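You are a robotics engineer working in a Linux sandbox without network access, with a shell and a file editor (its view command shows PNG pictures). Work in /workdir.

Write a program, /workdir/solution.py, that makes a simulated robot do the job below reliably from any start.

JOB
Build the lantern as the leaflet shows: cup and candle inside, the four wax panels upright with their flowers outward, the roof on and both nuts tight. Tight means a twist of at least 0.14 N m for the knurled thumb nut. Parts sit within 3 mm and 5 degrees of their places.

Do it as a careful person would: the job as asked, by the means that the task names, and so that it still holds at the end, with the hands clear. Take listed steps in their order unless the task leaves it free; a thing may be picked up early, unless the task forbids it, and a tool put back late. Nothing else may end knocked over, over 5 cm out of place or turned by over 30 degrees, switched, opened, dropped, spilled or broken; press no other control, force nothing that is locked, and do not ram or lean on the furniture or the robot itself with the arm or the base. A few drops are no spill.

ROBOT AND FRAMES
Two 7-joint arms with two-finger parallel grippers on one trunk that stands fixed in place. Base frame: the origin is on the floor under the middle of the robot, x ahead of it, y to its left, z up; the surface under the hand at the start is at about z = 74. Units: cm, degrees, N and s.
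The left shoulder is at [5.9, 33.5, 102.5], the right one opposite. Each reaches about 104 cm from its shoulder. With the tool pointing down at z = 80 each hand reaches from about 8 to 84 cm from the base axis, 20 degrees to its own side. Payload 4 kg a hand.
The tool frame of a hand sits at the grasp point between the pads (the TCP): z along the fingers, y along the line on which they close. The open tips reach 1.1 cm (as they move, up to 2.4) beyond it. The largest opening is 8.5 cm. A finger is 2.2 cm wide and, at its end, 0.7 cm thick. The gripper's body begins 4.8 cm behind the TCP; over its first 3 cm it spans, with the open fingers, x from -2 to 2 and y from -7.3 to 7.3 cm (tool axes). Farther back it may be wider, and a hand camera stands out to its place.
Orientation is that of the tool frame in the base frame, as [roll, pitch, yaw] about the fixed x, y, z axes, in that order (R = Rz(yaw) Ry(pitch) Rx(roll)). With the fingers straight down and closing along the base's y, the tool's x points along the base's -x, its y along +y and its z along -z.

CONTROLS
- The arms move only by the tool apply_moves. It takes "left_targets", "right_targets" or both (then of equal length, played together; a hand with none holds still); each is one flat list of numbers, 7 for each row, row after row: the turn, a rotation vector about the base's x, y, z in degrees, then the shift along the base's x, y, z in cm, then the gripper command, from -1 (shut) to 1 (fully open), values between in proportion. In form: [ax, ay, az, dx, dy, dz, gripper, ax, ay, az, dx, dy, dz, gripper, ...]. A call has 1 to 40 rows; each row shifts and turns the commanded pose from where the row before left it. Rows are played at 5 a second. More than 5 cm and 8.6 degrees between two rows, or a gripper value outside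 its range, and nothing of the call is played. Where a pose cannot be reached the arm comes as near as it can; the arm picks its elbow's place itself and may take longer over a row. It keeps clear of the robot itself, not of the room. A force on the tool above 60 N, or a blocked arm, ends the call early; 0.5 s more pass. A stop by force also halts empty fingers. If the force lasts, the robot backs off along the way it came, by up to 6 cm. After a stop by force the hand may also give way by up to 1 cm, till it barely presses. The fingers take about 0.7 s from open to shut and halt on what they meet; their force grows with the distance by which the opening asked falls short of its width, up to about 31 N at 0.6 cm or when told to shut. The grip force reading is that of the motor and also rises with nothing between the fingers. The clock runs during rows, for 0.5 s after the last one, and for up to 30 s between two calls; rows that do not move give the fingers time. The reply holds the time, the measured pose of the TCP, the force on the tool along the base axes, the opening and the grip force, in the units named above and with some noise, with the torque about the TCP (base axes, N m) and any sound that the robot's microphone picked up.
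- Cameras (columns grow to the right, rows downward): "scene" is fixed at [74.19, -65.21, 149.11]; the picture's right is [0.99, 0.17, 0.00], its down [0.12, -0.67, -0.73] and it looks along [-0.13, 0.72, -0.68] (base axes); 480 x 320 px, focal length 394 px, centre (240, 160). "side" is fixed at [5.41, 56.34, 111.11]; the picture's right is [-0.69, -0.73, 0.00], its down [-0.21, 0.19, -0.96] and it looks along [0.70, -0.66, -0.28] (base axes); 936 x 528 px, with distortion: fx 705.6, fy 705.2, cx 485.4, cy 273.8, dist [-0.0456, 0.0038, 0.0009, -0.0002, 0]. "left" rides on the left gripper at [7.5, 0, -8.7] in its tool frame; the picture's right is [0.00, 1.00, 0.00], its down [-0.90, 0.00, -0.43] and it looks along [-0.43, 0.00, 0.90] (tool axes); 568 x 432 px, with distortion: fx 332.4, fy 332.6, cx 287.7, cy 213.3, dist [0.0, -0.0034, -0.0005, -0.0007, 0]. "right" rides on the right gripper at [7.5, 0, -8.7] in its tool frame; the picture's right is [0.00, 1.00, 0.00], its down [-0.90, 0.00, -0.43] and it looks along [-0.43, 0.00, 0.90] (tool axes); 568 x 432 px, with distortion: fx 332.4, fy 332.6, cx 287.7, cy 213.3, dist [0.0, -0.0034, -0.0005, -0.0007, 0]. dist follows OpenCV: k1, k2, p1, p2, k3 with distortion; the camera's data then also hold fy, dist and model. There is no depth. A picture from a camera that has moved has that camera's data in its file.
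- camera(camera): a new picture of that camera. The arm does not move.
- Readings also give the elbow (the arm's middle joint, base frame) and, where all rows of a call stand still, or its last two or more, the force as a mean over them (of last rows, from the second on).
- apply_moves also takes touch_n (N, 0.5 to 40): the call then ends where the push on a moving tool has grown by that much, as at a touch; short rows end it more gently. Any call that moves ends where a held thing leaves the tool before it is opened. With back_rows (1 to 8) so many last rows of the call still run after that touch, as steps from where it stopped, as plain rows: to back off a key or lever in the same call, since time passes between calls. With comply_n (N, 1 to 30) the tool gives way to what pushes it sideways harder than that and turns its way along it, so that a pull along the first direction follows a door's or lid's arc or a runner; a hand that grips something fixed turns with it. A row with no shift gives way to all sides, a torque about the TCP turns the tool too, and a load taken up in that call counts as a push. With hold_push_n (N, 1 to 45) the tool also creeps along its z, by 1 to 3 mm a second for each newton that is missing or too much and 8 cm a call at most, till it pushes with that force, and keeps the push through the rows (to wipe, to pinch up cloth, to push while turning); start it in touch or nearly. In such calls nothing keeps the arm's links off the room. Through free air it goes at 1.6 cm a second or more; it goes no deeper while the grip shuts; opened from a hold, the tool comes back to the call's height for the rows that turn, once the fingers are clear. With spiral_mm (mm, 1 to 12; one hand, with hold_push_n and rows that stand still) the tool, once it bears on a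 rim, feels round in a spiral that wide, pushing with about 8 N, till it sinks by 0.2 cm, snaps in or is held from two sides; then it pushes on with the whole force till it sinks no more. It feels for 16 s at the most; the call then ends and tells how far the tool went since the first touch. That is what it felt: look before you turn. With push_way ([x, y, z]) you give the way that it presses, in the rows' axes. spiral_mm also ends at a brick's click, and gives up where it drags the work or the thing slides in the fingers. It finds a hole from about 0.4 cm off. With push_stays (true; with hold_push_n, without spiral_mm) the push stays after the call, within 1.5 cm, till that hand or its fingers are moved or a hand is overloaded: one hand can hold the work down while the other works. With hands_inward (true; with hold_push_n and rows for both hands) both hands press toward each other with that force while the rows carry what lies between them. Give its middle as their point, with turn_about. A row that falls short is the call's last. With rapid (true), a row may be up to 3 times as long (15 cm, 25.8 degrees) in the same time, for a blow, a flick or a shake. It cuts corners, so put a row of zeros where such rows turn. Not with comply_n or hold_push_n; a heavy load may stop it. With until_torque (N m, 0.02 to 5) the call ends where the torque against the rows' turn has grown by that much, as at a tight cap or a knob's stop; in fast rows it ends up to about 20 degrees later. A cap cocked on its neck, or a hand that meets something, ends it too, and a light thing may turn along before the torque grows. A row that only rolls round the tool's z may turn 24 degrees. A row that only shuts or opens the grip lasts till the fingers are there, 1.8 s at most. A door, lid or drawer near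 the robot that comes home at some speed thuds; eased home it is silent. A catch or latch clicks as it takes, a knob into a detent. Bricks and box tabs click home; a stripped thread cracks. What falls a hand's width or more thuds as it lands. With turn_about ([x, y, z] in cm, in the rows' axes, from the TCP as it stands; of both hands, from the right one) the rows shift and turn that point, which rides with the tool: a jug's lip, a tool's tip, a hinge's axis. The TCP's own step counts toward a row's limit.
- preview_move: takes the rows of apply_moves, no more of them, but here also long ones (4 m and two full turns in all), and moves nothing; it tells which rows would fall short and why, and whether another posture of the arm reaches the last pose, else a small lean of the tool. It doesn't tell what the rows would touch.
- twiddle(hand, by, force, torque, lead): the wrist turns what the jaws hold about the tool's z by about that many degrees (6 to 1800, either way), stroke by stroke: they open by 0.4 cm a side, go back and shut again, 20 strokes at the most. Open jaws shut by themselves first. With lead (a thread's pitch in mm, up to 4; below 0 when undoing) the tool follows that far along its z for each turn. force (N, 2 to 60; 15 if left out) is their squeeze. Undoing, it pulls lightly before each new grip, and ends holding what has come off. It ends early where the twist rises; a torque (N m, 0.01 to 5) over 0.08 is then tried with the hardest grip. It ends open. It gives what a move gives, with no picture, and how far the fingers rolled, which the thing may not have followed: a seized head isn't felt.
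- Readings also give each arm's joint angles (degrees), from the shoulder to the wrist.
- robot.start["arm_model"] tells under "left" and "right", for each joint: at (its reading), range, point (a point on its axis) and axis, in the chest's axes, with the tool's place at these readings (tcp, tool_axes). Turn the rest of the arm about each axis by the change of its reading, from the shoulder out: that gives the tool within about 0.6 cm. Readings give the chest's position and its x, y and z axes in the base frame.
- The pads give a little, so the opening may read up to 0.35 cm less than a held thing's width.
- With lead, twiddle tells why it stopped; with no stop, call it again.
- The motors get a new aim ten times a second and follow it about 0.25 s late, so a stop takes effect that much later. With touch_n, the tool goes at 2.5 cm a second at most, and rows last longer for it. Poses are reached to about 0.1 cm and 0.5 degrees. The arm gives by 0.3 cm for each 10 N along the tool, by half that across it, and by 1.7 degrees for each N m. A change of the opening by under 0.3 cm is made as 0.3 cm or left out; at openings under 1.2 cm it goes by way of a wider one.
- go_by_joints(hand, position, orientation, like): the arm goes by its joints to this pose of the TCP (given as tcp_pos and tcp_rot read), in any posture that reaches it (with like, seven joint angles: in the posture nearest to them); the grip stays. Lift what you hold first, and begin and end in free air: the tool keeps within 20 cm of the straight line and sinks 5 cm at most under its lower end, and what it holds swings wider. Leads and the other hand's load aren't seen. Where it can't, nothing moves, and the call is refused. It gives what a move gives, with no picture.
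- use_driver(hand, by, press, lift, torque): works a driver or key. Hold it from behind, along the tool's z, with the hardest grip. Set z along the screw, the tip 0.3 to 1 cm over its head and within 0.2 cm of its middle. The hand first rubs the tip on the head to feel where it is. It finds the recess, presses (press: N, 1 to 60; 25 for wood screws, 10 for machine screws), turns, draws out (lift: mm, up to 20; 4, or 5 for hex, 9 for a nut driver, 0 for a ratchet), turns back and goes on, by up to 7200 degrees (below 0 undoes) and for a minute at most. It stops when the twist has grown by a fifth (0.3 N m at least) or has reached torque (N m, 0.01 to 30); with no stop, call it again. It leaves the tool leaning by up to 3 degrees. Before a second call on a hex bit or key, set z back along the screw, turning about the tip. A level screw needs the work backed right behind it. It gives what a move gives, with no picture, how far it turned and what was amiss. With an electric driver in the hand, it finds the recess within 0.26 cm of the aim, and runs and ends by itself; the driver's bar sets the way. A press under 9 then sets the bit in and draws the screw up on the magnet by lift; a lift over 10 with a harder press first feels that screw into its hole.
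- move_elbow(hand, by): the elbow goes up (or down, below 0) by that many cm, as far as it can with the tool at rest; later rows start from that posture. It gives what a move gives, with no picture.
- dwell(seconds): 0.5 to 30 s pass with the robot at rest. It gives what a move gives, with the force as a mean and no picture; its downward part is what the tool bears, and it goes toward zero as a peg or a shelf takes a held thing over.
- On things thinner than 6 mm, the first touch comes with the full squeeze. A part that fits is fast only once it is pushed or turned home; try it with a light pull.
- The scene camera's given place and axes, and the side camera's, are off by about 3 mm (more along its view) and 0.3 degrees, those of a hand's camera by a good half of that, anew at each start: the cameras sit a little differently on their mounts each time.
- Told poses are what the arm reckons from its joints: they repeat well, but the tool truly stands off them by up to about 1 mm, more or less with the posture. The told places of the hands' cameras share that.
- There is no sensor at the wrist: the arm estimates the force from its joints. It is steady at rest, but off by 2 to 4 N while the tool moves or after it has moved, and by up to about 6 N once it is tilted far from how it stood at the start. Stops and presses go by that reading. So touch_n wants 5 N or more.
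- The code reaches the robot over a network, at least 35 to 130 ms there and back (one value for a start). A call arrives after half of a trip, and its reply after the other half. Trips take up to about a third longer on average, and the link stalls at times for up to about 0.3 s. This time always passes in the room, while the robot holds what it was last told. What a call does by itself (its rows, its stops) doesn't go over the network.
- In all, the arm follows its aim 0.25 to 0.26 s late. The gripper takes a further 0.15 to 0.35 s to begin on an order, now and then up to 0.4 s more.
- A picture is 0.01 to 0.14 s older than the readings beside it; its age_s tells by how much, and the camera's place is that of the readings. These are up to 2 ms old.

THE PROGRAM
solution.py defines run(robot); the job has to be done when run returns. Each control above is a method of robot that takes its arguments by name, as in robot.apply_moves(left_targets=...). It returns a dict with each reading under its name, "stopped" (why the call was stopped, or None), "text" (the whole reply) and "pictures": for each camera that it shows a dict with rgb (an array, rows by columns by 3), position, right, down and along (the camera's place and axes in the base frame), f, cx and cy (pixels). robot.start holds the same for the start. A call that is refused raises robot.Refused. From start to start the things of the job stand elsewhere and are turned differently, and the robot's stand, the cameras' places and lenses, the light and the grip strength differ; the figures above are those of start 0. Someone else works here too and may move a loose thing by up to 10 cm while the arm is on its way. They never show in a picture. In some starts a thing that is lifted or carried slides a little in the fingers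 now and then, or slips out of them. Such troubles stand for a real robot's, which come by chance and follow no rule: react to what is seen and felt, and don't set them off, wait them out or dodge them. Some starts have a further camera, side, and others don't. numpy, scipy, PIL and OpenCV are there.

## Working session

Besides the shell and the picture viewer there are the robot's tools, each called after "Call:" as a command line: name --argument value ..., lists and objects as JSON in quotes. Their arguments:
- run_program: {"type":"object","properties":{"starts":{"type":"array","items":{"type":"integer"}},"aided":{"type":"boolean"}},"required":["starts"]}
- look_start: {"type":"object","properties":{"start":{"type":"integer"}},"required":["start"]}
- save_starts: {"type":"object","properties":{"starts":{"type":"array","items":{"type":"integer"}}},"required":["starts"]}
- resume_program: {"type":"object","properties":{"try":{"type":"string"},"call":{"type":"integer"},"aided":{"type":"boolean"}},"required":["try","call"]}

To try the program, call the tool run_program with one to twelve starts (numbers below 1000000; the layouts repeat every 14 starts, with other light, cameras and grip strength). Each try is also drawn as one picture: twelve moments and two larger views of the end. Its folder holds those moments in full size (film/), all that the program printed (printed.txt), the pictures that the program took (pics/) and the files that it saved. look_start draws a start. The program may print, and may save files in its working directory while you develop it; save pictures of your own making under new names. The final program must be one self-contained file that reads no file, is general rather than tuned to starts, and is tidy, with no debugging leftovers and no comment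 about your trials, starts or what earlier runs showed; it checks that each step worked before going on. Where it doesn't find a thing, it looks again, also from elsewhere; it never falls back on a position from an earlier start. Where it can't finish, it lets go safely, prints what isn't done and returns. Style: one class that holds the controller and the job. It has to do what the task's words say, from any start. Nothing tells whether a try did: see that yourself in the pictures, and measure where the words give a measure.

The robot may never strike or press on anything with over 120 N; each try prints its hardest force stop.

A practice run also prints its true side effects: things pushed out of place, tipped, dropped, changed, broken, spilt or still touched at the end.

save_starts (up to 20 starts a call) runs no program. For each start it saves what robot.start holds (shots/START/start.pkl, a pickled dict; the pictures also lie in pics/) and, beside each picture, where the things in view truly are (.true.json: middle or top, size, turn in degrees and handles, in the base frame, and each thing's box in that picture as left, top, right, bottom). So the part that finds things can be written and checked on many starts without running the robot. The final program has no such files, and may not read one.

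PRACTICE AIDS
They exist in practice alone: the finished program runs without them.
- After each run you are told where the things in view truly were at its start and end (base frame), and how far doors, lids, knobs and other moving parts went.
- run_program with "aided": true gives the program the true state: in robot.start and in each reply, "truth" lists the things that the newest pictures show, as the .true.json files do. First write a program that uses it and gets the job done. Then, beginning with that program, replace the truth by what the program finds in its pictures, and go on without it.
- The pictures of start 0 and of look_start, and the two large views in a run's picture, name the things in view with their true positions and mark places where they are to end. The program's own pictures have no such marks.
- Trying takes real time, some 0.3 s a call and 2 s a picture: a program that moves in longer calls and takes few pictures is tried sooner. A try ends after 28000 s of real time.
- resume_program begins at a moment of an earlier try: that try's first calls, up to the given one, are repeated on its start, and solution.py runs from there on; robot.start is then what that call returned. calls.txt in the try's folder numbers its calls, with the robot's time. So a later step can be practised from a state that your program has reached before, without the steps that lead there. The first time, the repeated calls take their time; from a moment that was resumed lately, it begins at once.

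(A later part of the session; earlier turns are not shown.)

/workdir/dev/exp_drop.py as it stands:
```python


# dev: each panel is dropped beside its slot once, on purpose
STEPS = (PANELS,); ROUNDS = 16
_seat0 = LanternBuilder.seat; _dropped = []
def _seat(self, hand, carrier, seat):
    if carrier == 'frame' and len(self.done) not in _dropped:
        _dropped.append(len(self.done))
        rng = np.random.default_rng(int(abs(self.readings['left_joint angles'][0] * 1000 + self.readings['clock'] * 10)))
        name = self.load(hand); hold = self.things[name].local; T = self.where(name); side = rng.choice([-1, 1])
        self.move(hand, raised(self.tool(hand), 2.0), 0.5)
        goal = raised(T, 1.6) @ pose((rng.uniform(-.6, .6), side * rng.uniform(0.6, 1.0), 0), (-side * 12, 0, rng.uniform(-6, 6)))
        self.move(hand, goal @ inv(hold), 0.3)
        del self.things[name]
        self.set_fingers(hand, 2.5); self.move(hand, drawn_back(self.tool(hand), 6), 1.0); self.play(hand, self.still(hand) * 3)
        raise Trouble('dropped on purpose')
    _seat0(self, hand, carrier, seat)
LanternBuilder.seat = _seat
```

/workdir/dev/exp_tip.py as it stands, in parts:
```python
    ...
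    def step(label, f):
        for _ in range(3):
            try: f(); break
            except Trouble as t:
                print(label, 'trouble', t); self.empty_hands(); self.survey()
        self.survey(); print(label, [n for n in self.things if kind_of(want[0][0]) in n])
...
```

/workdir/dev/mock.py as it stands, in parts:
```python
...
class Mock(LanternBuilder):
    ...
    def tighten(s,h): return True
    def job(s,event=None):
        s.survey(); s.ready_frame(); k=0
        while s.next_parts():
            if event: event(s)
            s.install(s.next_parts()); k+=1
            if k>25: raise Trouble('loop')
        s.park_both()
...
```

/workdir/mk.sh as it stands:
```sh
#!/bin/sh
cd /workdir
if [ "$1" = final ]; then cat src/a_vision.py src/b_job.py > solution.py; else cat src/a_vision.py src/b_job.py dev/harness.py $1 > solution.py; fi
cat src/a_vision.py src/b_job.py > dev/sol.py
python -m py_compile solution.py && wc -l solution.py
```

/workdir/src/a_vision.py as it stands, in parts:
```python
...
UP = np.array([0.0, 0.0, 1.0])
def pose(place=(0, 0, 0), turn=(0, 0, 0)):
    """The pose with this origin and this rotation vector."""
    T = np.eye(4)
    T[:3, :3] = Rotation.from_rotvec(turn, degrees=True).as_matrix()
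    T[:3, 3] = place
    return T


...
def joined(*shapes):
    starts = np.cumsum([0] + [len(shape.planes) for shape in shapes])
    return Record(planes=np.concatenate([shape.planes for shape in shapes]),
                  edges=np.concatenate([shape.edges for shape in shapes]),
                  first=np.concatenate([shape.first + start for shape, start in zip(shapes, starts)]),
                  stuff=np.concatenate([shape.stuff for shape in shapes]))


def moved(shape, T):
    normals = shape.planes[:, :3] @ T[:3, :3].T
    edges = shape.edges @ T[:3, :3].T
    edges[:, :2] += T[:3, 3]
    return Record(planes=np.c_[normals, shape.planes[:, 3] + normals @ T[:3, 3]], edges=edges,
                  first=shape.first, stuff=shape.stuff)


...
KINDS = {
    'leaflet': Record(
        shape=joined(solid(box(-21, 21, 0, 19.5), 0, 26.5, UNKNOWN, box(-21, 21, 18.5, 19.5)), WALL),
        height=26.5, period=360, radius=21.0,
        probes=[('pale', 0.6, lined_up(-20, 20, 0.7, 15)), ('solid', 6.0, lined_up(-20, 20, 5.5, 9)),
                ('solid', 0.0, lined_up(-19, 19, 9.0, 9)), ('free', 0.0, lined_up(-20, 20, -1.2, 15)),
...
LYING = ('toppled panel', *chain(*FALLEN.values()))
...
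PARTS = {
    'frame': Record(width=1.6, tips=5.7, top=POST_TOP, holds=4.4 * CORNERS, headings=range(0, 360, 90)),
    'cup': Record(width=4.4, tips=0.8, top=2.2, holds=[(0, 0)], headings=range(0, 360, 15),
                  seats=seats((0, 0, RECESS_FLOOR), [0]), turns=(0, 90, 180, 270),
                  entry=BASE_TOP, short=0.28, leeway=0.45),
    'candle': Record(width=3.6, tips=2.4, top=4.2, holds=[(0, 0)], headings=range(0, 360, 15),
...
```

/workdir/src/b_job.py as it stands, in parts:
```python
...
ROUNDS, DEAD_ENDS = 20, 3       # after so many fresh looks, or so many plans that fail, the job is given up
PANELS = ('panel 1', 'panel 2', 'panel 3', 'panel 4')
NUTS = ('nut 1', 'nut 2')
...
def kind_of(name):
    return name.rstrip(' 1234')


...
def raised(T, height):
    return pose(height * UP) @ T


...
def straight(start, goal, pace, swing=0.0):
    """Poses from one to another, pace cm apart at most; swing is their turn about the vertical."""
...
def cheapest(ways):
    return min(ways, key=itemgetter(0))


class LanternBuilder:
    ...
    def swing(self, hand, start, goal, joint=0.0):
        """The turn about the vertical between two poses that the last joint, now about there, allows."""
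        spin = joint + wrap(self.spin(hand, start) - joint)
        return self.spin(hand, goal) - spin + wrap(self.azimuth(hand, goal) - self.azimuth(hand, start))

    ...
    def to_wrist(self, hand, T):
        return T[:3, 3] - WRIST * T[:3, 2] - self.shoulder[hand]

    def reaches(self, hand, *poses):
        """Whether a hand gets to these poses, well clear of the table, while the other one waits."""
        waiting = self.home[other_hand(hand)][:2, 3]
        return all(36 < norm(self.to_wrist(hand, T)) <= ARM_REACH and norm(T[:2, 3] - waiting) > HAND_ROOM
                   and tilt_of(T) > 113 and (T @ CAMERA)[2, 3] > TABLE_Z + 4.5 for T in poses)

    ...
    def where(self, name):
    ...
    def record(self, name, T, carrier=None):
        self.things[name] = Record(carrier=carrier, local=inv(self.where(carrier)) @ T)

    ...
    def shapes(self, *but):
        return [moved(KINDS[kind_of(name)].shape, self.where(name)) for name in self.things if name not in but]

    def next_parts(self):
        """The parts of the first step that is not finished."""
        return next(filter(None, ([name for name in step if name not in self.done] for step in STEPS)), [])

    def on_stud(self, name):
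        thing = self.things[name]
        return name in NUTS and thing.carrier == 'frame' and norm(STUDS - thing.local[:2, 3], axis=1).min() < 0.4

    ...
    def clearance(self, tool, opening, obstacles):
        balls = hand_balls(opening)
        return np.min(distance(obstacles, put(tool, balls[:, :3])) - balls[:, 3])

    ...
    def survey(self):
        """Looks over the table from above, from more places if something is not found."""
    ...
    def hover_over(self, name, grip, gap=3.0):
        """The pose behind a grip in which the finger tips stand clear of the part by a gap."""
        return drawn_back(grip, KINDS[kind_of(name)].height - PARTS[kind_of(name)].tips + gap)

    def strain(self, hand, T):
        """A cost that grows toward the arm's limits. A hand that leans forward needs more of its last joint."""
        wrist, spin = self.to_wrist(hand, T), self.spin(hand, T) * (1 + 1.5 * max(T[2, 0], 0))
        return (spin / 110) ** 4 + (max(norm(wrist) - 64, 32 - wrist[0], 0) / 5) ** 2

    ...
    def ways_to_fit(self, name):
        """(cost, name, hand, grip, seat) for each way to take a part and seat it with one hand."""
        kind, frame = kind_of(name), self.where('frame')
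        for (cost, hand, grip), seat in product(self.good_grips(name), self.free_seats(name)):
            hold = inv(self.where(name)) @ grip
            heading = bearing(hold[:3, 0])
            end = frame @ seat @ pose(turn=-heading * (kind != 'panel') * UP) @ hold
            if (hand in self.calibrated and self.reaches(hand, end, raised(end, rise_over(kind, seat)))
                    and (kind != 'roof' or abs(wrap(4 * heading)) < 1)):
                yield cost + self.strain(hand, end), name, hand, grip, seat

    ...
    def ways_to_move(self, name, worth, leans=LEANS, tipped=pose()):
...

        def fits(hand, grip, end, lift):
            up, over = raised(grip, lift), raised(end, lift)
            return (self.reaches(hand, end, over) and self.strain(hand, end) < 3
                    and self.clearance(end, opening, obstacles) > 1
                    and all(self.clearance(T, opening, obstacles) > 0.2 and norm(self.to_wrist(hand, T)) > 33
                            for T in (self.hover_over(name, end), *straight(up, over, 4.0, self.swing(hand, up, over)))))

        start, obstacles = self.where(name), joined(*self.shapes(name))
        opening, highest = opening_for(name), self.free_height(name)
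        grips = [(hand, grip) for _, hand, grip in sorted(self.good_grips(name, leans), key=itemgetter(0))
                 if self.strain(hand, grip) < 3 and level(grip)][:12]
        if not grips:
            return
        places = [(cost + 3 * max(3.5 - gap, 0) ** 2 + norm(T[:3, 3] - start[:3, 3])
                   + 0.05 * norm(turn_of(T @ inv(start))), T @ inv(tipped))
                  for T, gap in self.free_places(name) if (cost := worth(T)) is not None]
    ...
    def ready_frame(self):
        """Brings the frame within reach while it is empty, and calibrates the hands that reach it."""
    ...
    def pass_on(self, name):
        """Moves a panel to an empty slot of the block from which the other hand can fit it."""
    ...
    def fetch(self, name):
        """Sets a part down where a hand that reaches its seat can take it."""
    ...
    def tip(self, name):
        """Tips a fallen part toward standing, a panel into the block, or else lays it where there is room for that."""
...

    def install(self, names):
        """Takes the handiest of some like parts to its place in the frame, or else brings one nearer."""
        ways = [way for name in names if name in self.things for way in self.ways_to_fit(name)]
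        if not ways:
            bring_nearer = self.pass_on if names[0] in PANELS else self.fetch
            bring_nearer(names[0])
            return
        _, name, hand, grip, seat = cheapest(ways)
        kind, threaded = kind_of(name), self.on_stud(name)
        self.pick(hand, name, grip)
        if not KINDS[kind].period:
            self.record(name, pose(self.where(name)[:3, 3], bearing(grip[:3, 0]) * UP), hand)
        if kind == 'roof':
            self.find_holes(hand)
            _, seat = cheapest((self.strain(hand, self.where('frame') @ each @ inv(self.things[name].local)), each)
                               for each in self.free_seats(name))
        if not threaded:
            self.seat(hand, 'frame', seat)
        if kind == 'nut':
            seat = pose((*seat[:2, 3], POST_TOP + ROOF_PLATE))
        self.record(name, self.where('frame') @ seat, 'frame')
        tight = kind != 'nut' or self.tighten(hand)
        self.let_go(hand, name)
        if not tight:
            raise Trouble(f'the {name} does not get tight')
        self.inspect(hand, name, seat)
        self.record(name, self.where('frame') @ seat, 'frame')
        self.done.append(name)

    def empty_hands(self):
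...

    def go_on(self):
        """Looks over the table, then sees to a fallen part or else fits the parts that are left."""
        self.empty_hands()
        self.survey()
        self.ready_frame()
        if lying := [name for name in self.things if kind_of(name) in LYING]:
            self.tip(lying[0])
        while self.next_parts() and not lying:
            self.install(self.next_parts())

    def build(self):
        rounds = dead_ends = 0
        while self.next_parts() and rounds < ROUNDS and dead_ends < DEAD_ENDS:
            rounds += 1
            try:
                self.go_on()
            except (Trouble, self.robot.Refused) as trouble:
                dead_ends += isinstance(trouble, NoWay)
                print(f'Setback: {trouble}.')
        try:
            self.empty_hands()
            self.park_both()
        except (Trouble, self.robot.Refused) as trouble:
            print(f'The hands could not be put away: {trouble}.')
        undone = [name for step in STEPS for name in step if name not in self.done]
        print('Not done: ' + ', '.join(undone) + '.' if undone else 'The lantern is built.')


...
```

```bash
cd /workdir && cp src/a_vision.py dev/a_v9pre.py && cp src/b_job.py dev/b_v9pre.py && python - <<'E'
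import re
p='src/b_job.py'; s=open(p).read()
old=s[s.index("    def install(self, names):"):s.index("        kind, threaded = kind_of(name), self.on_stud(name)")]
new='''    def install(self, hand, name, grip, seat):
        """Takes a part to its seat in the frame and checks that it sits there."""
'''
s=s.replace(old,new)
old=s[s.index("    def go_on(self):"):s.index("    def build(self):")]
new='''    def fit_parts(self):
        """Fits the parts that are left, the handiest first. It ends early once it has tipped a fallen one."""
        while names := self.next_parts():
            if ways := [way for name in names if name in self.things for way in self.ways_to_fit(name)]:
                self.install(*cheapest(ways)[1:])
            elif lying := [name for name in self.things if kind_of(name) in LYING]:
                self.tip(lying[0])
                return
            elif names[0] in PANELS:
                self.pass_on(names[0])
            else:
                self.fetch(names[0])

'''
s=s.replace(old,new)
s=s.replace('''                self.go_on()
''','''                self.empty_hands()
                self.survey()
                self.ready_frame()
                self.fit_parts()
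''')
s=s.replace('''"""(cost, name, hand, grip, seat) for each way to take a part and seat it with one hand."""''','''"""(cost, hand, name, grip, seat) for each way to take a part and seat it with one hand."""''')
s=s.replace("yield cost + self.strain(hand, end), name, hand, grip, seat","yield cost + self.strain(hand, end), hand, name, grip, seat")
old=s[s.index("        def fits(hand, grip, end, lift):"):s.index("        start, obstacles = self.where(name), joined(*self.shapes(name))")]
new='''        def fits(hand, grip, end, lift):
            up, over = raised(grip, lift), raised(end, lift)
            way = self.hover_over(name, end), *straight(up, over, 4.0, self.swing(hand, up, over))
            return (self.reaches(hand, end, over) and self.strain(hand, end) < 3
                    and self.clearance(end, opening, obstacles) > 1
                    and all(self.clearance(T, opening, obstacles) > 0.2 and norm(self.to_wrist(hand, T)) > 33
                            for T in way))

'''
new2='''        def fits(hand, grip, end, lift):
            up, over = raised(grip, lift), raised(end, lift)
            if not (self.reaches(hand, end, over) and self.strain(hand, end) < 3
                    and self.clearance(end, opening, obstacles) > 1):
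                return False
            return all(self.clearance(T, opening, obstacles) > 0.2 and norm(self.to_wrist(hand, T)) > 33
                       for T in (self.hover_over(name, end), *straight(up, over, 4.0, self.swing(hand, up, over))))

'''
s=s.replace(old,new2)
open(p,'w').write(s)
E
grep -n "install\|go_on" dev/*.py | grep -v "_v[0-9]\|dev/sol.py" | head -30; awk 'length>120' src/*.py
```

```text
dev/b_job_old.py:484:    def install(self, name):
dev/b_job_old.py:521:            self.install(name)
dev/harness.py:59:for _n in ('survey', 'pick', 'shift', 'seat', 'install', 'let_go', 'tighten', 'ready_frame', 'calibrate', 'put_back', 'inspect', 'set_down', 'tip', 'find_dropped', 'find_toppled_panel', 'pass_on'):
dev/mock.py:80:            s.install(s.next_parts()); k+=1
dev/mock6.py:7:        b.install(b.next_parts())
```

```bash
cd /workdir && python - <<'E'
p='dev/mock.py'; s=open(p).read()
s=s.replace("            s.install(s.next_parts()); k+=1","            s.step(); k+=1")
s=s.replace("    def job(s,event=None):",'''    def step(s):
        names=s.next_parts()
        if ways:=[w for n in names if n in s.things for w in s.ways_to_fit(n)]: s.install(*cheapest(ways)[1:])
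        elif names[0] in PANELS: s.pass_on(names[0])
        else: s.fetch(names[0])
    def job(s,event=None):''')
open(p,'w').write(s)
p='dev/mock6.py'; s=open(p).read()
s=s.replace("b.install(b.next_parts())","b.step()")
open(p,'w').write(s)
p='dev/exp_drop.py'; s=open(p).read()
s=s.replace("STEPS = (PANELS,); ROUNDS = 16","STEPS = STEPS[:3]; ROUNDS = 16")
s=s.replace("if carrier == 'frame' and len(self.done) not in _dropped:","if carrier == 'frame' and len(self.done) in (2, 4) and len(self.done) not in _dropped:")
open(p,'w').write(s)
E
./mk.sh && cd dev && timeout 500 python mock.py | cut -c1-220; cat lg.sh; cat summ.py
```

```text
1697 solution.py
0 ok 2.4 frame:l ->[61  7]l2 cup:r s1 candle:r s1 p1:l s0 p4:l s0 p2:l s0 p3:l s1 roof:r ->[ 70 -15]l2 roof:r s2 n1:l s0 n2:r ->[67 -7]l2 n2:r s0 {}
1 ok 2.3 frame:l ->[58 -1]l2 cup:r s0 candle:r ->[ 69 -13]l2 candle:r s0 p1:l s0 p2:r s0 p3:l s1 p4:l s0 roof:r ->[ 69 -13]l3 roof:r s0 n2:l s0 n1:r ->[ 71 -20]l2 n1:r s1 {}
2 ok 2.0 cup:l s0 candle:r s0 p1:l s0 p2:l s0 p3:l s0 p4:l s1 roof:r ->[68 -9]l2 roof:r s0 n1:l s0 n2:l ->[65  6]l2 n2:l s0 {}
3 ok 2.2 frame:r ->[59  0]l2 cup:r s0 candle:l ->[68  8]l2 candle:l s0 p1:l s0 p2:l s0 p3:l s1 p4:l s0 roof:r ->[ 70 -14]l2 roof:r s0 n2:l s0 n1:l s1 {}
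4 ok 2.3 frame:l ->[63 10]l2 cup:r ->[60 -5]l2 cup:l s0 candle:r ->[61 -4]l2 candle:l s0 p1:l s0 p2:l s0 p3:l s2 p4:l s0 roof:r ->[58 -7]l2 roof:l s0 n2:l s0 n1:r ->[58 -8]l2 n1:l s1 {}
5 ok 1.2 cup:r ->[ 70 -16]l2 cup:r s0 candle:r ->[ 69 -12]l2 candle:r s0 p2:l s0 p1:l s0 p3:r s0 p4:r s0 roof:r s0 n1:r s0 n2:r s1 {}
6 ok 0.9 cup:r s0 candle:r s0 p1:l s0 p2:l s0 p3:l s0 p4:l s0 roof:r ->[ 69 -12]l2 roof:r s0 n2:r s0 n1:r s2 {}
7 ok 2.0 frame:l ->[66 13]l2 cup:l s0 candle:l s0 p4:l s0 p1:l s0 p2:l s0 p3:l s2 roof:r ->[59 -4]l3 roof:l s0 n1:l ->[72 24]l2 n1:l s0 n2:r ->[64 -1]l2 n2:l s0 {}
8 ok 1.9 frame:l ->[58  1]l2 cup:l s0 candle:r s0 p2:l s0 p1:l s0 p3:l s0 p4:l s0 roof:r ->[ 70 -14]l2 roof:r s0 n1:l s0 n2:l s1 {}
9 ok 2.6 frame:r ->[44 -7]l2 cup:r s0 candle:l s0 p1:l s0 p2:r s0 p3:l s0 p4:l s0 roof:r ->[ 70 -15]l2 roof:r s0 n1:r s0 n2:r s0 {}
10 ok 1.6 frame:l ->[65 12]l2 cup:l s0 candle:r ->[59 -7]l2 candle:l s0 p1:l s0 p2:l s0 p3:l s2 p4:l s0 roof:r ->[60 -5]l2 roof:l s0 n1:l s0 n2:r ->[64  0]l2 n2:l s2 {}
11 ok 1.4 frame:l ->[61  4]l2 cup:r ->[ 69 -15]l2 cup:r s0 candle:r s0 p3:l s0 p4:r s0 p1:l s0 p2:l s1 roof:r s1 n2:r s0 n1:l s0 {}
12 ok 1.9 frame:l ->[61  4]l2 cup:r ->[ 72 -24]l2 cup:r s0 candle:l s0 p1:l s0 p2:l s0 p3:l s0 p4:l s1 roof:l ->[70 16]l2 roof:l s0 n1:r s0 n2:r ->[57 -9]l2 n2:l s0 {}
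13 ok 1.3 cup:r ->[67 -7]l2 cup:r s0 candle:r s0 p1:r s0 p2:r s0 p3:r s0 p4:r s0 roof:r s0 n2:l s0 n1:l ->[61  4]l2 n1:r s0 {}
#!/bin/sh
# lg.sh RUNPREFIX  : compact log
sed -e 's/\(VIEW [0-9]*\) .*/\1/' -e 's/  */ /g' -e 's/, /,/g' /workdir/runs/$1*/log.txt
import sys,glob,re
for d in sorted(sum([glob.glob(f'/workdir/runs/{a}*') for a in sys.argv[1:]],[])):
    L=open(d+'/log.txt').read().split('\n'); out=[]; cur=None; low=[]
    for i,l in enumerate(L):
        if l.startswith('  > seat'): cur=[prev,0,None]; out.append(cur)
        if l.startswith('  > pick'): prev=l.split()[3][:4]+l.split()[2][0].upper()
        if l.startswith('  > shift'): out.append(['SHIFT-'+l.split()[2][:4],-1,None])
        if l.startswith('  > survey'): out.append(['SURVEY',-1,None]); cur=None
        if l.startswith('  > let_go') or l.startswith('  > tighten'): cur=None
        if cur and 'VIEW' in l: cur[1]+=1
        m=re.search(r'L<\[ *\S+ +\S+ +(\S+) *\]',l)
        if cur and m: cur[2]=m.group(1)
        m=re.search(r'fit (\w+) sup (\S+) n (\d+)',l)
        if m and float(m.group(2))<0.6 and not any('VIEW' not in q and 'fit' not in q for q in []): low.append(f'{m.group(1)[:4]}{m.group(2)}')
        if l.startswith('  ! ') and not L[i-1].startswith('  ! '): out.append(['!!'+l[4:70],-1,None])
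        if 'heard' in l: out.append(['HEARD'+l.split('heard:')[1][:12],-1,None])
    print(d.split('/')[-1],' '.join(a+(f'x{n}' if n>1 else '')+(f'@{z[1:]}' if z else '') for a,n,z in out),'| low:',*low[:12])
```

```bash
cd /workdir && ./mk.sh dev/exp_tip.py
```

```text
1735 solution.py
```

Call:
run_program --starts '[2,5,9]' --aided true

```text
start 2: the program ran to its end; ended at 580 s after 249 calls; force stops 0; side effects: none; picture: runs/033_start2/film.png
truly, at the start (base frame, cm): lantern frame middle [56.0, 0.9, 79.0], turned 135.0 degrees; candle cup middle [62.3, 18.0, 75.1], turned 93.0 degrees; votive candle middle [54.0, -15.1, 76.7], turned 150.0 degrees; flower wax panel middle [39.8, 2.4, 78.2], turned -39.0 degrees; flower wax panel middle [42.8, 6.2, 78.2], turned -39.0 degrees; flower wax panel middle [45.8, 9.9, 78.2], turned -39.0 degrees; flower wax panel middle [48.8, 13.7, 78.2], turned -39.0 degrees; lantern roof middle [70.8, -4.2, 76.3], turned -139.0 degrees; knurled thumb nut middle [59.5, 26.9, 74.8], turned 136.0 degrees; knurled thumb nut middle [65.1, 5.2, 74.8], turned 59.0 degrees; slotted panel block middle [44.3, 8.0, 75.0], turned -39.0 degrees
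truly, at the end (base frame, cm): lantern frame middle [56.0, 0.9, 79.0], turned 135.0 degrees; candle cup middle [62.3, 18.0, 75.1], turned 93.0 degrees; votive candle middle [48.7, -13.6, 76.7], turned 150.0 degrees; flower wax panel middle [39.8, 2.4, 78.2], turned -39.0 degrees; flower wax panel middle [42.8, 6.2, 78.2], turned -39.0 degrees; flower wax panel middle [45.8, 9.9, 78.2], turned -39.0 degrees; flower wax panel middle [48.8, 13.7, 78.2], turned -39.0 degrees; lantern roof middle [70.8, -4.2, 76.3], turned -139.0 degrees; knurled thumb nut middle [46.0, -4.0, 74.8], turned 123.0 degrees; knurled thumb nut middle [65.1, 5.2, 74.8], turned 59.0 degrees; slotted panel block middle [44.3, 8.0, 75.0], turned -39.0 degrees
lay ['nut 1', 'nut 2']
over ['nut 1', 'nut 2']
up ['nut 1', 'nut 2']
up ['nut 1', 'nut 2']
lay trouble there is no way to put the fake where it is needed
lay trouble there is no way to put the fake where it is needed
lay trouble the fake is no longer where it was
lay ['candle']
up ['candle']

start 5: the program ran to its end; ended at 667 s after 286 calls; force stops 0; side effects: none; picture: runs/033_start5/film.png
truly, at the start (base frame, cm): lantern frame middle [58.8, -5.4, 79.0], turned 166.0 degrees; candle cup middle [74.8, -13.4, 75.1], turned -21.0 degrees; votive candle middle [81.3, -10.0, 76.7], turned 125.0 degrees; flower wax panel middle [42.1, 5.1, 78.2], turned -62.0 degrees; flower wax panel middle [46.4, 7.4, 78.2], turned -62.0 degrees; flower wax panel middle [50.6, 9.6, 78.2], turned -62.0 degrees; flower wax panel middle [54.9, 11.8, 78.2], turned -62.0 degrees; lantern roof middle [70.9, -33.4, 76.3], turned -38.0 degrees; knurled thumb nut middle [57.7, -21.9, 74.8], turned 84.0 degrees; knurled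 thumb nut middle [36.5, -2.3, 74.8], turned 171.0 degrees; slotted panel block middle [48.5, 8.5, 75.0], turned -62.0 degrees; lantern leaflet middle [86.3, 10.6, 87.3], turned -41.0 degrees
truly, at the end (base frame, cm): lantern frame middle [58.8, -5.4, 79.0], turned 166.0 degrees; candle cup middle [74.8, -13.4, 75.1], turned -21.0 degrees; votive candle middle [81.3, -10.0, 76.7], turned 125.0 degrees; flower wax panel middle [42.1, 5.1, 78.2], turned -62.0 degrees; flower wax panel middle [46.4, 7.4, 78.2], turned -62.0 degrees; flower wax panel middle [50.6, 9.6, 78.2], turned -62.0 degrees; flower wax panel middle [54.9, 11.8, 78.2], turned -62.0 degrees; lantern roof middle [70.9, -33.4, 76.3], turned -38.0 degrees; knurled thumb nut middle [60.2, -29.5, 74.8], turned 86.0 degrees; knurled thumb nut middle [64.4, -22.5, 74.8], turned -103.0 degrees; lantern leaflet middle [86.3, 10.6, 87.3], turned -41.0 degrees; slotted panel block middle [48.5, 8.5, 75.0], turned -62.0 degrees
lay trouble the fake slipped out of the fingers
lay trouble there is no way to put the fake where it is needed
lay trouble the fake is no longer where it was
lay ['nut 1', 'nut 2']
over ['nut 1', 'nut 2']
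up ['nut 1', 'nut 2']
up ['nut 1', 'nut 2']
lay trouble there is no way to put the fake where it is needed
lay trouble there is no way to put the fake where it is needed
lay trouble there is no way to put the fake where it is needed
lay ['candle']
up ['candle']

start 9: the program ran to its end; ended at 633 s after 252 calls; force stops 0; side effects: none; picture: runs/033_start9/film.png
truly, at the start (base frame, cm): lantern frame middle [61.0, -22.5, 79.0], turned -133.0 degrees; candle cup middle [59.9, -6.6, 75.1], turned 62.0 degrees; votive candle middle [63.1, 6.4, 76.7], turned 1.0 degrees; flower wax panel middle [39.1, 11.1, 78.2], turned -73.0 degrees; flower wax panel middle [43.7, 12.5, 78.2], turned -73.0 degrees; flower wax panel middle [48.3, 13.8, 78.2], turned -73.0 degrees; flower wax panel middle [52.9, 15.2, 78.2], turned -73.0 degrees; lantern roof middle [74.9, -14.1, 76.3], turned -110.0 degrees; knurled thumb nut middle [64.9, -0.5, 74.8], turned 128.0 degrees; knurled thumb nut middle [54.4, -3.7, 74.8], turned 168.0 degrees; slotted panel block middle [46.0, 13.2, 75.0], turned -73.0 degrees; lantern leaflet middle [80.1, 18.0, 87.3], turned -39.0 degrees
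truly, at the end (base frame, cm): lantern frame middle [44.6, -6.7, 79.0], turned -146.0 degrees; candle cup middle [59.9, -6.6, 75.1], turned 62.0 degrees; votive candle middle [63.9, -12.5, 75.8], turned 27.0 degrees; flower wax panel middle [39.1, 11.1, 78.2], turned -73.0 degrees; flower wax panel middle [43.7, 12.5, 78.2], turned -73.0 degrees; flower wax panel middle [48.3, 13.8, 78.2], turned -73.0 degrees; flower wax panel middle [52.9, 15.2, 78.2], turned -73.0 degrees; lantern roof middle [74.9, -14.1, 76.3], turned -110.0 degrees; knurled thumb nut middle [64.9, -0.5, 74.8], turned 128.0 degrees; knurled thumb nut middle [75.0, -1.0, 74.8], turned -164.0 degrees; lantern leaflet middle [80.1, 18.0, 87.3], turned -39.0 degrees; slotted panel block middle [46.0, 13.2, 75.0], turned -73.0 degrees
lay trouble there is no way to put the fake where it is needed
lay trouble there is no way to put the fake where it is needed
lay ['nut 1', 'nut 2']
over ['nut 1', 'nut 2']
up ['nut 1', 'nut 2']
up ['nut 1', 'nut 2']
lay ['toppled candle']
up ['toppled candle']
```

```bash
cd /workdir && for r in 033_start2 033_start5 033_start9; do echo == $r; dev/lg.sh $r | grep -E "^ (>|!|<) |POSTURE" | grep -v "let_go" | cut -c1-130 | tail -32; done; cat dev/mock3.py
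```

```text
== 033_start2
 > find_dropped 4 recs candle
 POSTURE candle sup 0.93 <[ 53.98 -15.06 74. ] y23.9 t0.0>
 < find_dropped True
 > find_dropped 10 recs candle
 POSTURE candle sup 0.96 <[ 53.97 -15.07 74. ] y19.3 t0.0>
 < find_dropped True
 > tip fake
 > shift fake fn fn
 ! shift: there is no way to put the fake where it is needed
 ! tip: there is no way to put the fake where it is needed
 > survey
 > find_dropped 4 recs candle
 POSTURE candle sup 0.95 <[ 53.96 -15.05 74. ] y23.3 t0.0>
 < find_dropped True
 > tip fake
 > shift fake fn fn
 > pick right fake <[ 53.96 -15.05 77.47] y-60.7 t0.0>
 ! pick: the fake is no longer where it was
 ! shift: the fake is no longer where it was
 ! tip: the fake is no longer where it was
 > survey
 > find_dropped 4 recs candle
 POSTURE candle sup 0.96 <[ 48.61 -13.61 74. ] y26.9 t0.0>
 < find_dropped True
 > survey
 > find_dropped 4 recs candle
 POSTURE candle sup 0.96 <[ 48.6 -13.61 74. ] y28.0 t0.0>
 < find_dropped True
 > survey
 > find_dropped 4 recs candle
 POSTURE candle sup 0.95 <[ 48.6 -13.59 74. ] y28.8 t0.0>
 < find_dropped True
== 033_start5
 > tip fake
 > shift fake fn fn
 ! shift: there is no way to put the fake where it is needed
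 ! tip: there is no way to put the fake where it is needed
 > survey
 > find_dropped 4 recs candle
 POSTURE candle sup 0.97 <[ 81.33 -10.05 74. ] y16.5 t0.0>
 < find_dropped True
 > tip fake
 > shift fake fn fn
 ! shift: there is no way to put the fake where it is needed
 ! tip: there is no way to put the fake where it is needed
 > survey
 > find_dropped 4 recs candle
 POSTURE candle sup 0.97 <[ 81.32 -10.06 74. ] y15.0 t0.0>
 < find_dropped True
 > tip fake
 > shift fake fn fn
 ! shift: there is no way to put the fake where it is needed
 ! tip: there is no way to put the fake where it is needed
 > survey
 > find_dropped 4 recs candle
 POSTURE candle sup 0.98 <[ 81.31 -10.04 74. ] y17.6 t0.0>
 < find_dropped True
 > survey
 > find_dropped 4 recs candle
 POSTURE candle sup 0.98 <[ 81.31 -10.05 74. ] y20.1 t0.0>
 < find_dropped True
 > survey
 > find_dropped 4 recs candle
 POSTURE candle sup 0.95 <[ 81.31 -10.05 74. ] y13.9 t0.0>
 < find_dropped True
== 033_start9
 POSTURE nut sup 0.88 <[75.06 -0.9 74. ] y23.8 t0.0>
 < find_dropped True
 > survey
 > find_dropped 4 recs nut 1
 POSTURE nut sup 0.87 <[64.87 -0.43 74. ] y36.5 t0.0>
 < find_dropped True
 > find_dropped 4 recs nut 2
 POSTURE nut sup 0.91 <[75.04 -0.89 74. ] y25.8 t0.0>
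 < find_dropped True
 > survey
 > find_dropped 4 recs nut 1
 POSTURE nut sup 0.86 <[64.89 -0.42 74. ] y29.8 t0.0>
 < find_dropped True
 > find_dropped 4 recs nut 2
 POSTURE nut sup 0.91 <[75.06 -0.9 74. ] y24.7 t0.0>
 < find_dropped True
 > tip fake
 > shift fake fn fn
 > pick right fake <[62.62 5.47 77.26] y56.8 t55.0>
 > set_down right <[ 59.31 -15.98 75.8 ] y70.8 t90.0> 11.50
 > survey
 > find_dropped 4 recs candle
 POSTURE toppled candle sup 0.81 <[ 59.28 -13.59 74. ] y-108.8 t0.0>
 < find_dropped True
 > tip toppled candle
 > shift toppled candle fn fn
 > pick right toppled candle <[ 59.35 -13.4 76.92] y71.2 t0.0>
 > set_down right <[ 64. -13. 74.] y-63.8 t0.0> 1.50
 > survey
 > find_dropped 4 recs candle
 POSTURE toppled candle sup 0.84 <[ 64.17 -12.94 74. ] y-63.3 t0.0>
 < find_dropped True
from mock import *
import copy
rng=np.random.default_rng(int(sys.argv[1])); bad=0; N=int(sys.argv[2]); moves=[]; cpu=[]
class Stop(Exception): pass
for k in range(N):
    n=k%14; b=Mock(n,rng); kind=rng.choice(['toppled nut','upturned nut','toppled candle','leaning nut'],p=[.25,.35,.2,.2]); base=kind.split()[1]
    def ev(s):
        if kind_of(s.next_parts()[0])==base: raise Stop
    try: b.job(ev)
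    except Stop: pass
    name0=b.next_parts()[0]; src=b.where(name0 if rng.random()<.5 else 'frame'); name=name0.replace(base,kind)
    del b.things[name0]; b.record(name,pose(src[:3,3],rng.uniform(0,360)*UP)); T=nudge(b,name,rng,14); b.log=[]; b.warn={}; t=time.process_time()
    if T is None: continue
    try:
        for step in range(5):
            b.survey(); T2=pose(rng.normal(0,.06,3)*[1,1,0])@b.where(name)@pose(turn=rng.normal(0,3)*UP)
            if 'upt' in name: T2=pose(T2[:3,3],(b.azimuth(min(HANDS,key=lambda h:b.span(h,T2)),T2)+rng.normal(0,8))*UP)
            b.record(name,T2); b.tip(name); T2=b.where(name)
            if tilt_of(T2)>45:
                tp=KINDS[kind_of(name)].tipped
                T2=min((T2@pose(turn=a*UP)@tp for a in range(0,360,30)),key=tilt_of); del b.things[name]
                name=name.replace('upturned','toppled') if 'upturned' in name else name.replace('toppled ','').replace('leaning ','')
                b.record(name,T2)
                if name==name0: break
        else: raise Trouble('loop')
        r='ok'; moves.append(step+1)
    except Trouble as e: r=str(e)
    cpu.append(time.process_time()-t)
    if r!='ok' or b.warn: bad+=1; print(n,kind,T[:2,3].round(),round(bearing(T[:3,0])),'gapF',b.gaps('frame',T[:3,3]).round(1),r,short(b),b.warn,flush=True)
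print('bad',bad,'of',N,np.bincount(moves),np.mean(cpu),np.max(cpu))
```

```bash
cd /workdir && cat > dev/exp_tip.py <<'E'


def _knock(b, name, part):
    """dev: tips a part the wrong way, to make a fallen one"""
    k = kind_of(name); K = KINDS[k]
    length = {'nut': 2.06, 'candle': 3.6, 'toppled nut': 1.7}[k]; height = {'nut': 1.7, 'candle': 4.2, 'toppled nut': 2.06}[k]
    T0 = b.things.pop(name).local
    T = T0 @ pose(turn=180 * UP) if K.period else T0
    KINDS['fake'] = Record(shape=moved(K.shape, pose(turn=(180 if K.period else 0) * UP)), height=K.height, period=K.period, radius=K.radius, probes=K.probes,
                           tipped=pose((length / 2, 0, height / 2), (0, -90, 0)))
    PARTS['fake'] = part
    b.record('fake', T)
    b.tip('fake')


def _build(self):
    self.survey(); self.ready_frame()
    want = [list(NUTS)]; self.next_parts = lambda: want[0]
    def lying(): return [n for n in self.things if kind_of(n) in LYING]
    def step(label, f, until):
        for _ in range(4):
            if until(): break
            try: f()
            except Trouble as t: print(label, 'trouble', t); self.empty_hands()
            self.origin[kind_of(want[0][0])] = None
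            self.survey(); print(label, [n for n in self.things if kind_of(want[0][0]) in n])
    H = range(0, 360, 30)
    step('lay', lambda: _knock(self, min((n for n in NUTS if n in self.things), key=lambda n: self.where(n)[0, 3]), Record(width=2.08, tips=0.45, top=1.3, holds=[(0, 0)], headings=H)), lying)
    if int(self.robot.start['left_tcp_pos'][0] * 100) % 2:
        step('over', lambda: _knock(self, lying()[0], PARTS['toppled nut']), lambda: not any('toppled' in n for n in lying()))
    step('up', lambda: self.tip(lying()[0]), lambda: not lying())
    want[0] = ['candle']
    step('lay', lambda: _knock(self, 'candle', Record(width=3.6, tips=1.2, top=3.0, holds=[(0, 0)], headings=H)), lying)
    step('up', lambda: self.tip(lying()[0]), lambda: not lying())
LanternBuilder.build = _build
E
./mk.sh dev/exp_tip.py
```

```text
1732 solution.py
```

Call:
run_program --starts '[2,6,9,13]' --aided true

```text
start 2: the program ran to its end; ended at 169 s after 69 calls; force stops 0; side effects: none; picture: runs/034_start2/film.png
truly, at the start (base frame, cm): lantern frame middle [56.0, 0.9, 79.0], turned 135.0 degrees; candle cup middle [62.3, 18.0, 75.1], turned 93.0 degrees; votive candle middle [54.0, -15.1, 76.7], turned 150.0 degrees; flower wax panel middle [39.8, 2.4, 78.2], turned -39.0 degrees; flower wax panel middle [42.8, 6.2, 78.2], turned -39.0 degrees; flower wax panel middle [45.8, 9.9, 78.2], turned -39.0 degrees; flower wax panel middle [48.8, 13.7, 78.2], turned -39.0 degrees; lantern roof middle [70.8, -4.2, 76.3], turned -139.0 degrees; knurled thumb nut middle [59.5, 26.9, 74.8], turned 136.0 degrees; knurled thumb nut middle [65.1, 5.2, 74.8], turned 59.0 degrees; slotted panel block middle [44.3, 8.0, 75.0], turned -39.0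 degrees
truly, at the end (base frame, cm): lantern frame middle [56.0, 0.9, 79.0], turned 135.0 degrees; candle cup middle [62.3, 18.0, 75.1], turned 93.0 degrees; votive candle middle [54.0, -15.1, 76.7], turned 150.0 degrees; flower wax panel middle [39.8, 2.4, 78.2], turned -39.0 degrees; flower wax panel middle [42.8, 6.2, 78.2], turned -39.0 degrees; flower wax panel middle [45.8, 9.9, 78.2], turned -39.0 degrees; flower wax panel middle [48.8, 13.7, 78.2], turned -39.0 degrees; lantern roof middle [70.8, -4.2, 76.3], turned -139.0 degrees; knurled thumb nut middle [66.4, 29.5, 74.8], turned 132.0 degrees; knurled thumb nut middle [53.9, 19.0, 75.1], turned 65.0 degrees; slotted panel block middle [44.3, 8.0, 75.0], turned -39.0 degrees; lantern leaflet middle [89.9, 16.9, 87.3], turned -41.0 degrees
lay trouble the fake is no longer where it was
lay ['nut 1', 'nut 2']
ey
    self.park_both()
    ~~~~~~~~~~~~~~^^
  File "solution.py", line 861, in park_both
    self.park(hand)
    ~~~~~~~~~^^^^^^
  File "solution.py", line 854, in park
    self.travel(hand, home)
    ~~~~~~~~~~~^^^^^^^^^^^^
  File "solution.py", line 832, in travel
    raise Trouble(f'the {hand} hand did not get where it was sent')
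<run_path>.Trouble: the left hand did not get where it was sent

start 6: the program ran to its end; ended at 502 s after 206 calls; force stops 0; side effects: none; picture: runs/034_start6/film.png
truly, at the start (base frame, cm): lantern frame middle [59.8, 3.0, 79.0], turned -142.0 degrees; candle cup middle [70.6, -33.9, 75.1], turned 144.0 degrees; votive candle middle [55.1, -9.6, 76.7], turned 21.0 degrees; flower wax panel middle [46.4, 7.8, 78.2], turned -37.0 degrees; flower wax panel middle [49.3, 11.7, 78.2], turned -37.0 degrees; flower wax panel middle [52.2, 15.5, 78.2], turned -37.0 degrees; flower wax panel middle [55.0, 19.4, 78.2], turned -37.0 degrees; lantern roof middle [74.1, -11.3, 76.3], turned -90.0 degrees; knurled thumb nut middle [52.6, -15.1, 74.8], turned -120.0 degrees; knurled thumb nut middle [66.5, -23.7, 74.8], turned -75.0 degrees; slotted panel block middle [50.7, 13.6, 75.0], turned -37.0 degrees; lantern leaflet middle [78.9, 19.3, 87.3], turned -45.0 degrees
truly, at the end (base frame, cm): lantern frame middle [59.8, 3.0, 79.0], turned -142.0 degrees; candle cup middle [70.6, -33.9, 75.1], turned 144.0 degrees; votive candle middle [54.0, -8.9, 76.7], turned 21.0 degrees; flower wax panel middle [46.4, 7.8, 78.2], turned -37.0 degrees; flower wax panel middle [49.3, 11.7, 78.2], turned -37.0 degrees; flower wax panel middle [52.2, 15.5, 78.2], turned -37.0 degrees; flower wax panel middle [55.0, 19.4, 78.2], turned -37.0 degrees; lantern roof middle [74.1, -11.3, 76.3], turned -90.0 degrees; knurled thumb nut middle [55.0, -16.9, 75.0], turned 101.0 degrees; knurled thumb nut middle [66.5, -23.7, 74.8], turned -75.0 degrees; slotted panel block middle [50.7, 13.6, 75.0], turned -37.0 degrees; lantern leaflet middle [78.9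, 19.3, 87.3], turned -45.0 degrees
lay ['nut 1', 'nut 2']
lay ['nut 1', 'nut 2']
lay trouble the fake is no longer where it was
lay ['nut 1', 'nut 2']
y
    self.park_both()
    ~~~~~~~~~~~~~~^^
  File "solution.py", line 861, in park_both
    self.park(hand)
    ~~~~~~~~~^^^^^^
  File "solution.py", line 854, in park
    self.travel(hand, home)
    ~~~~~~~~~~~^^^^^^^^^^^^
  File "solution.py", line 832, in travel
    raise Trouble(f'the {hand} hand did not get where it was sent')
<run_path>.Trouble: the right hand did not get where it was sent

start 9: the program ran to its end; ended at 196 s after 91 calls; force stops 0; side effects: none; picture: runs/034_start9/film.png
truly, at the start (base frame, cm): lantern frame middle [61.0, -22.5, 79.0], turned -133.0 degrees; candle cup middle [59.9, -6.6, 75.1], turned 62.0 degrees; votive candle middle [63.1, 6.4, 76.7], turned 1.0 degrees; flower wax panel middle [39.1, 11.1, 78.2], turned -73.0 degrees; flower wax panel middle [43.7, 12.5, 78.2], turned -73.0 degrees; flower wax panel middle [48.3, 13.8, 78.2], turned -73.0 degrees; flower wax panel middle [52.9, 15.2, 78.2], turned -73.0 degrees; lantern roof middle [74.9, -14.1, 76.3], turned -110.0 degrees; knurled thumb nut middle [64.9, -0.5, 74.8], turned 128.0 degrees; knurled thumb nut middle [54.4, -3.7, 74.8], turned 168.0 degrees; slotted panel block middle [46.0, 13.2, 75.0], turned -73.0 degrees; lantern leaflet middle [80.1, 18.0, 87.3], turned -39.0 degrees
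truly, at the end (base frame, cm): lantern frame middle [44.6, -6.6, 79.0], turned -145.0 degrees; candle cup middle [59.9, -6.6, 75.1], turned 62.0 degrees; votive candle middle [63.1, 6.4, 76.7], turned 1.0 degrees; flower wax panel middle [39.1, 11.1, 78.2], turned -73.0 degrees; flower wax panel middle [43.7, 12.5, 78.2], turned -73.0 degrees; flower wax panel middle [48.3, 13.8, 78.2], turned -73.0 degrees; flower wax panel middle [52.9, 15.2, 78.2], turned -73.0 degrees; lantern roof middle [74.9, -14.1, 76.3], turned -110.0 degrees; knurled thumb nut middle [64.9, -0.5, 74.8], turned 128.0 degrees; knurled thumb nut middle [56.2, -21.5, 75.1], turned 102.0 degrees; slotted panel block middle [46.0, 13.2, 75.0], turned -73.0 degrees; lantern leaflet middle [80.1, 18.0, 87.3], turned -39.0 degrees
lay ['nut 1', 'nut 2']
y
    self.park_both()
    ~~~~~~~~~~~~~~^^
  File "solution.py", line 861, in park_both
    self.park(hand)
    ~~~~~~~~~^^^^^^
  File "solution.py", line 854, in park
    self.travel(hand, home)
    ~~~~~~~~~~~^^^^^^^^^^^^
  File "solution.py", line 832, in travel
    raise Trouble(f'the {hand} hand did not get where it was sent')
<run_path>.Trouble: the right hand did not get where it was sent

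start 13: the program ran to its end; ended at 188 s after 82 calls; force stops 0; side effects: none; picture: runs/034_start13/film.png
truly, at the start (base frame, cm): lantern frame middle [56.1, -13.9, 79.0], turned 39.0 degrees; candle cup middle [72.4, -7.3, 75.1], turned 3.0 degrees; votive candle middle [61.3, -1.6, 76.7], turned 10.0 degrees; flower wax panel middle [40.0, 3.4, 78.2], turned -56.0 degrees; flower wax panel middle [44.0, 6.0, 78.2], turned -56.0 degrees; flower wax panel middle [48.0, 8.7, 78.2], turned -56.0 degrees; flower wax panel middle [52.0, 11.4, 78.2], turned -56.0 degrees; lantern roof middle [74.1, -21.6, 76.3], turned 131.0 degrees; knurled thumb nut middle [70.9, 12.7, 74.8], turned -162.0 degrees; knurled thumb nut middle [48.6, 25.9, 74.8], turned 2.0 degrees; slotted panel block middle [46.0, 7.4, 75.0], turned -56.0 degrees
truly, at the end (base frame, cm): lantern frame middle [56.1, -13.9, 79.0], turned 39.0 degrees; candle cup middle [72.4, -7.3, 75.1], turned 3.0 degrees; votive candle middle [61.3, -1.6, 76.7], turned 10.0 degrees; flower wax panel middle [40.0, 3.4, 78.2], turned -56.0 degrees; flower wax panel middle [44.0, 6.0, 78.2], turned -56.0 degrees; flower wax panel middle [48.0, 8.7, 78.2], turned -56.0 degrees; flower wax panel middle [52.0, 11.4, 78.2], turned -56.0 degrees; lantern roof middle [74.1, -21.6, 76.3], turned 131.0 degrees; knurled thumb nut middle [70.9, 12.7, 74.8], turned -162.0 degrees; knurled thumb nut middle [56.3, 22.0, 75.0], turned 79.0 degrees; slotted panel block middle [46.0, 7.4, 75.0], turned -56.0 degrees; lantern leaflet middle [82.6, 24.5, 87.3], turned -50.0 degrees
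lay ['nut 1', 'nut 2']
ey
    self.park_both()
    ~~~~~~~~~~~~~~^^
  File "solution.py", line 861, in park_both
    self.park(hand)
    ~~~~~~~~~^^^^^^
  File "solution.py", line 854, in park
    self.travel(hand, home)
    ~~~~~~~~~~~^^^^^^^^^^^^
  File "solution.py", line 832, in travel
    raise Trouble(f'the {hand} hand did not get where it was sent')
<run_path>.Trouble: the left hand did not get where it was sent
```

```bash
cd /workdir && for r in 034_start9 034_start13 034_start2; do echo == $r; dev/lg.sh $r | grep -v "fit " | grep -B14 "Traceback" | cut -c1-420; done
```

```text
== 034_start9
 #82 apply r n4 t176.2 p[62.25,-21.49,77.02] r[179.8,-55.0,42.1] F[-2.5,1.1,-1.8] w3.69 g0.0 J3,7 -55.0,75.9 
 #83 apply r n1 t177.1 p[62.42,-21.32,76.8] r[179.8,-55.0,42.1] F[-1.8,0.8,-2.5] w3.69 g0.3 J3,7 -54.8,75.9 
 #84 apply r n1 t177.9 p[62.68,-21.08,76.56] r[179.9,-55.0,42.1] F[-2.6,0.5,-1.6] w3.69 g0.1 J3,7 -54.7,75.8 
 #85 apply r n1 t179.3 p[62.73,-21.09,76.57] r[179.8,-55.0,42.6] F[-2.2,0.9,-2.1] w2.08 g28.9 J3,7 -54.8,76.0 
 > set_down right <[ 55.17 -21.18 75.03] y-77.8 t90.0> 11.50
 #86 apply r n23 t184.7 p[57.5,-20.57,88.14] r[179.7,34.5,12.1] F[-2.7,1.1,0.1] w2.08 g28.9 J3,7 -0.4,-1.3 L<[ 55. -21.12 86.53] y-76.9 t89.5>
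 #87 apply r n28 t190.9 p[57.82,-20.59,76.72] r[-179.7,34.9,12.4] F[-3.2,-1.7,10.9] w2.08 g28.5 J3,7 -0.4,-0.7 L<[ 55.31 -21.13 75.13] y-77.6 t89.9>
 > let_go right fake
 #88 apply r n1 t192.6 p[57.81,-20.59,76.72] r[-179.7,34.9,12.4] F[-1.8,-1.1,1.6] w3.69 g0.0 J3,7 -0.4,-0.8 
 #89 apply r n5 t194.2 p[58.89,-20.42,79.72] r[-179.7,34.9,12.4] F[-2.2,-0.2,0.7] w3.69 g0.0 J3,7 -0.2,-0.7 
 > survey
 #90 apply r n13 t195.6 p[58.52,-20.51,86.49] r[180.0,33.7,12.2] F[-1.8,0.8,1.8] w3.69 g0.1 J3,7 6.0,0.8 
 TEXT right hand out of reach,approached as far as the arm can: row 4 (row 4: joint 6 at its end (1 is at the shoulder); short by 2.1 cm and 1.0 degrees)
 ! survey: the right hand did not get where it was sent
Traceback (most recent call last):
== 034_start13
 #73 apply l n4 t167.4 p[64.18,23.48,77.04] r[-179.4,-55.0,-41.5] F[0.6,1.8,1.1] w3.67 g0.1 J3,7 27.2,-22.7 
 #74 apply l n1 t168.2 p[64.4,23.28,76.83] r[-179.4,-55.0,-41.5] F[2.2,2.0,2.5] w3.67 g0.0 J3,7 27.0,-22.8 
 #75 apply l n1 t169.1 p[64.73,23.05,76.54] r[-179.4,-55.0,-41.5] F[2.0,1.4,2.1] w3.67 g0.0 J3,7 26.7,-23.0 
 #76 apply l n1 t170.3 p[64.75,23.08,76.54] r[179.9,-54.7,-40.9] F[1.1,1.1,2.0] w2.04 g41.9 J3,7 26.7,-23.8 
 > set_down left <[55.17 22.16 75.03] y79.0 t90.0> 11.50
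 #77 apply l n22 t176.6 p[57.51,21.74,88.05] r[179.7,34.7,-11.3] F[-1.2,0.8,-1.9] w2.04 g42.1 J3,7 18.8,-175.2 L<[55.03 22.22 86.46] y77.8 t89.4>
 #78 apply l n28 t182.8 p[57.93,21.68,76.69] r[-179.6,35.5,-10.9] F[-0.6,-0.4,5.1] w2.04 g42.0 J3,7 36.4,-170.5 L<[55.43 22.18 75.14] y79.2 t89.8>
 > let_go left fake
 #79 apply l n1 t184.5 p[57.92,21.69,76.68] r[-179.6,35.5,-10.9] F[-0.1,-0.4,-0.7] w3.64 g0.1 J3,7 36.5,-170.3 
 #80 apply l n5 t186.1 p[58.81,21.53,79.85] r[-179.6,35.4,-10.9] F[-0.5,0.5,-2.1] w3.64 g0.1 J3,7 36.9,-172.2 
 > survey
 #81 apply l n13 t187.4 p[58.26,21.66,85.26] r[-179.5,35.1,-10.8] F[-1.2,-0.4,-0.5] w3.64 g0.0 J3,7 20.7,-175.5 
 TEXT left hand out of reach,approached as far as the arm can: row 3 (row 3: joint 6,7 at its end (1 is at the shoulder); short by 1.1 cm and 0.0 degrees)
 ! survey: the left hand did not get where it was sent
Traceback (most recent call last):
== 034_start2
 #60 apply l n4 t149.5 p[64.93,7.56,77.0] r[-179.7,-55.3,-85.7] F[-0.8,-0.2,0.3] w3.67 g0.0 J3,7 -83.9,62.1 
 #61 apply l n1 t150.2 p[65.05,7.19,76.85] r[-179.6,-55.3,-85.7] F[-0.4,-0.3,-0.1] w3.67 g0.0 J3,7 -83.8,62.1 
 #62 apply l n1 t151.0 p[65.03,6.85,76.6] r[-179.7,-55.3,-85.6] F[-0.9,0.3,-1.4] w3.67 g0.1 J3,7 -83.6,61.9 
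 #63 apply l n1 t152.3 p[65.04,6.87,76.62] r[-179.7,-55.3,-85.6] F[-0.9,0.4,-1.1] w2.07 g41.9 J3,7 -83.6,62.0 
 > set_down left <[53.23 19.36 75.03] y64.9 t90.0> 11.50
 #64 apply l n26 t158.1 p[55.55,18.24,88.11] r[179.9,34.8,-25.1] F[-0.6,-0.7,1.0] w2.07 g41.7 J3,7 -41.3,-6.9 L<[53.17 19.35 86.55] y65.0 t89.9>
 #65 apply l n28 t164.2 p[55.56,18.28,76.62] r[180.0,34.9,-25.1] F[-2.5,-0.6,7.0] w2.07 g42.0 J3,7 -38.3,-7.6 L<[53.18 19.39 75.06] y65.0 t89.8>
 > let_go left fake
 #66 apply l n1 t165.8 p[55.56,18.28,76.63] r[180.0,34.8,-25.1] F[-0.7,-1.0,-0.3] w3.67 g0.0 J3,7 -38.4,-7.7 
 #67 apply l n6 t167.5 p[57.66,17.17,79.72] r[180.0,34.7,-25.1] F[0.1,-0.2,0.4] w3.67 g0.2 J3,7 -37.2,-3.0 
 > survey
 #68 apply l n14 t169.3 p[57.6,17.28,86.29] r[-179.9,34.2,-25.0] F[-0.9,0.4,1.7] w3.67 g0.1 J3,7 2.2,7.5 
 TEXT left hand out of reach,approached as far as the arm can: row 4 (row 4: joint 6 at its end (1 is at the shoulder); short by 2.2 cm and 0.0 degrees)
 ! survey: the left hand did not get where it was sent
Traceback (most recent call last):
```

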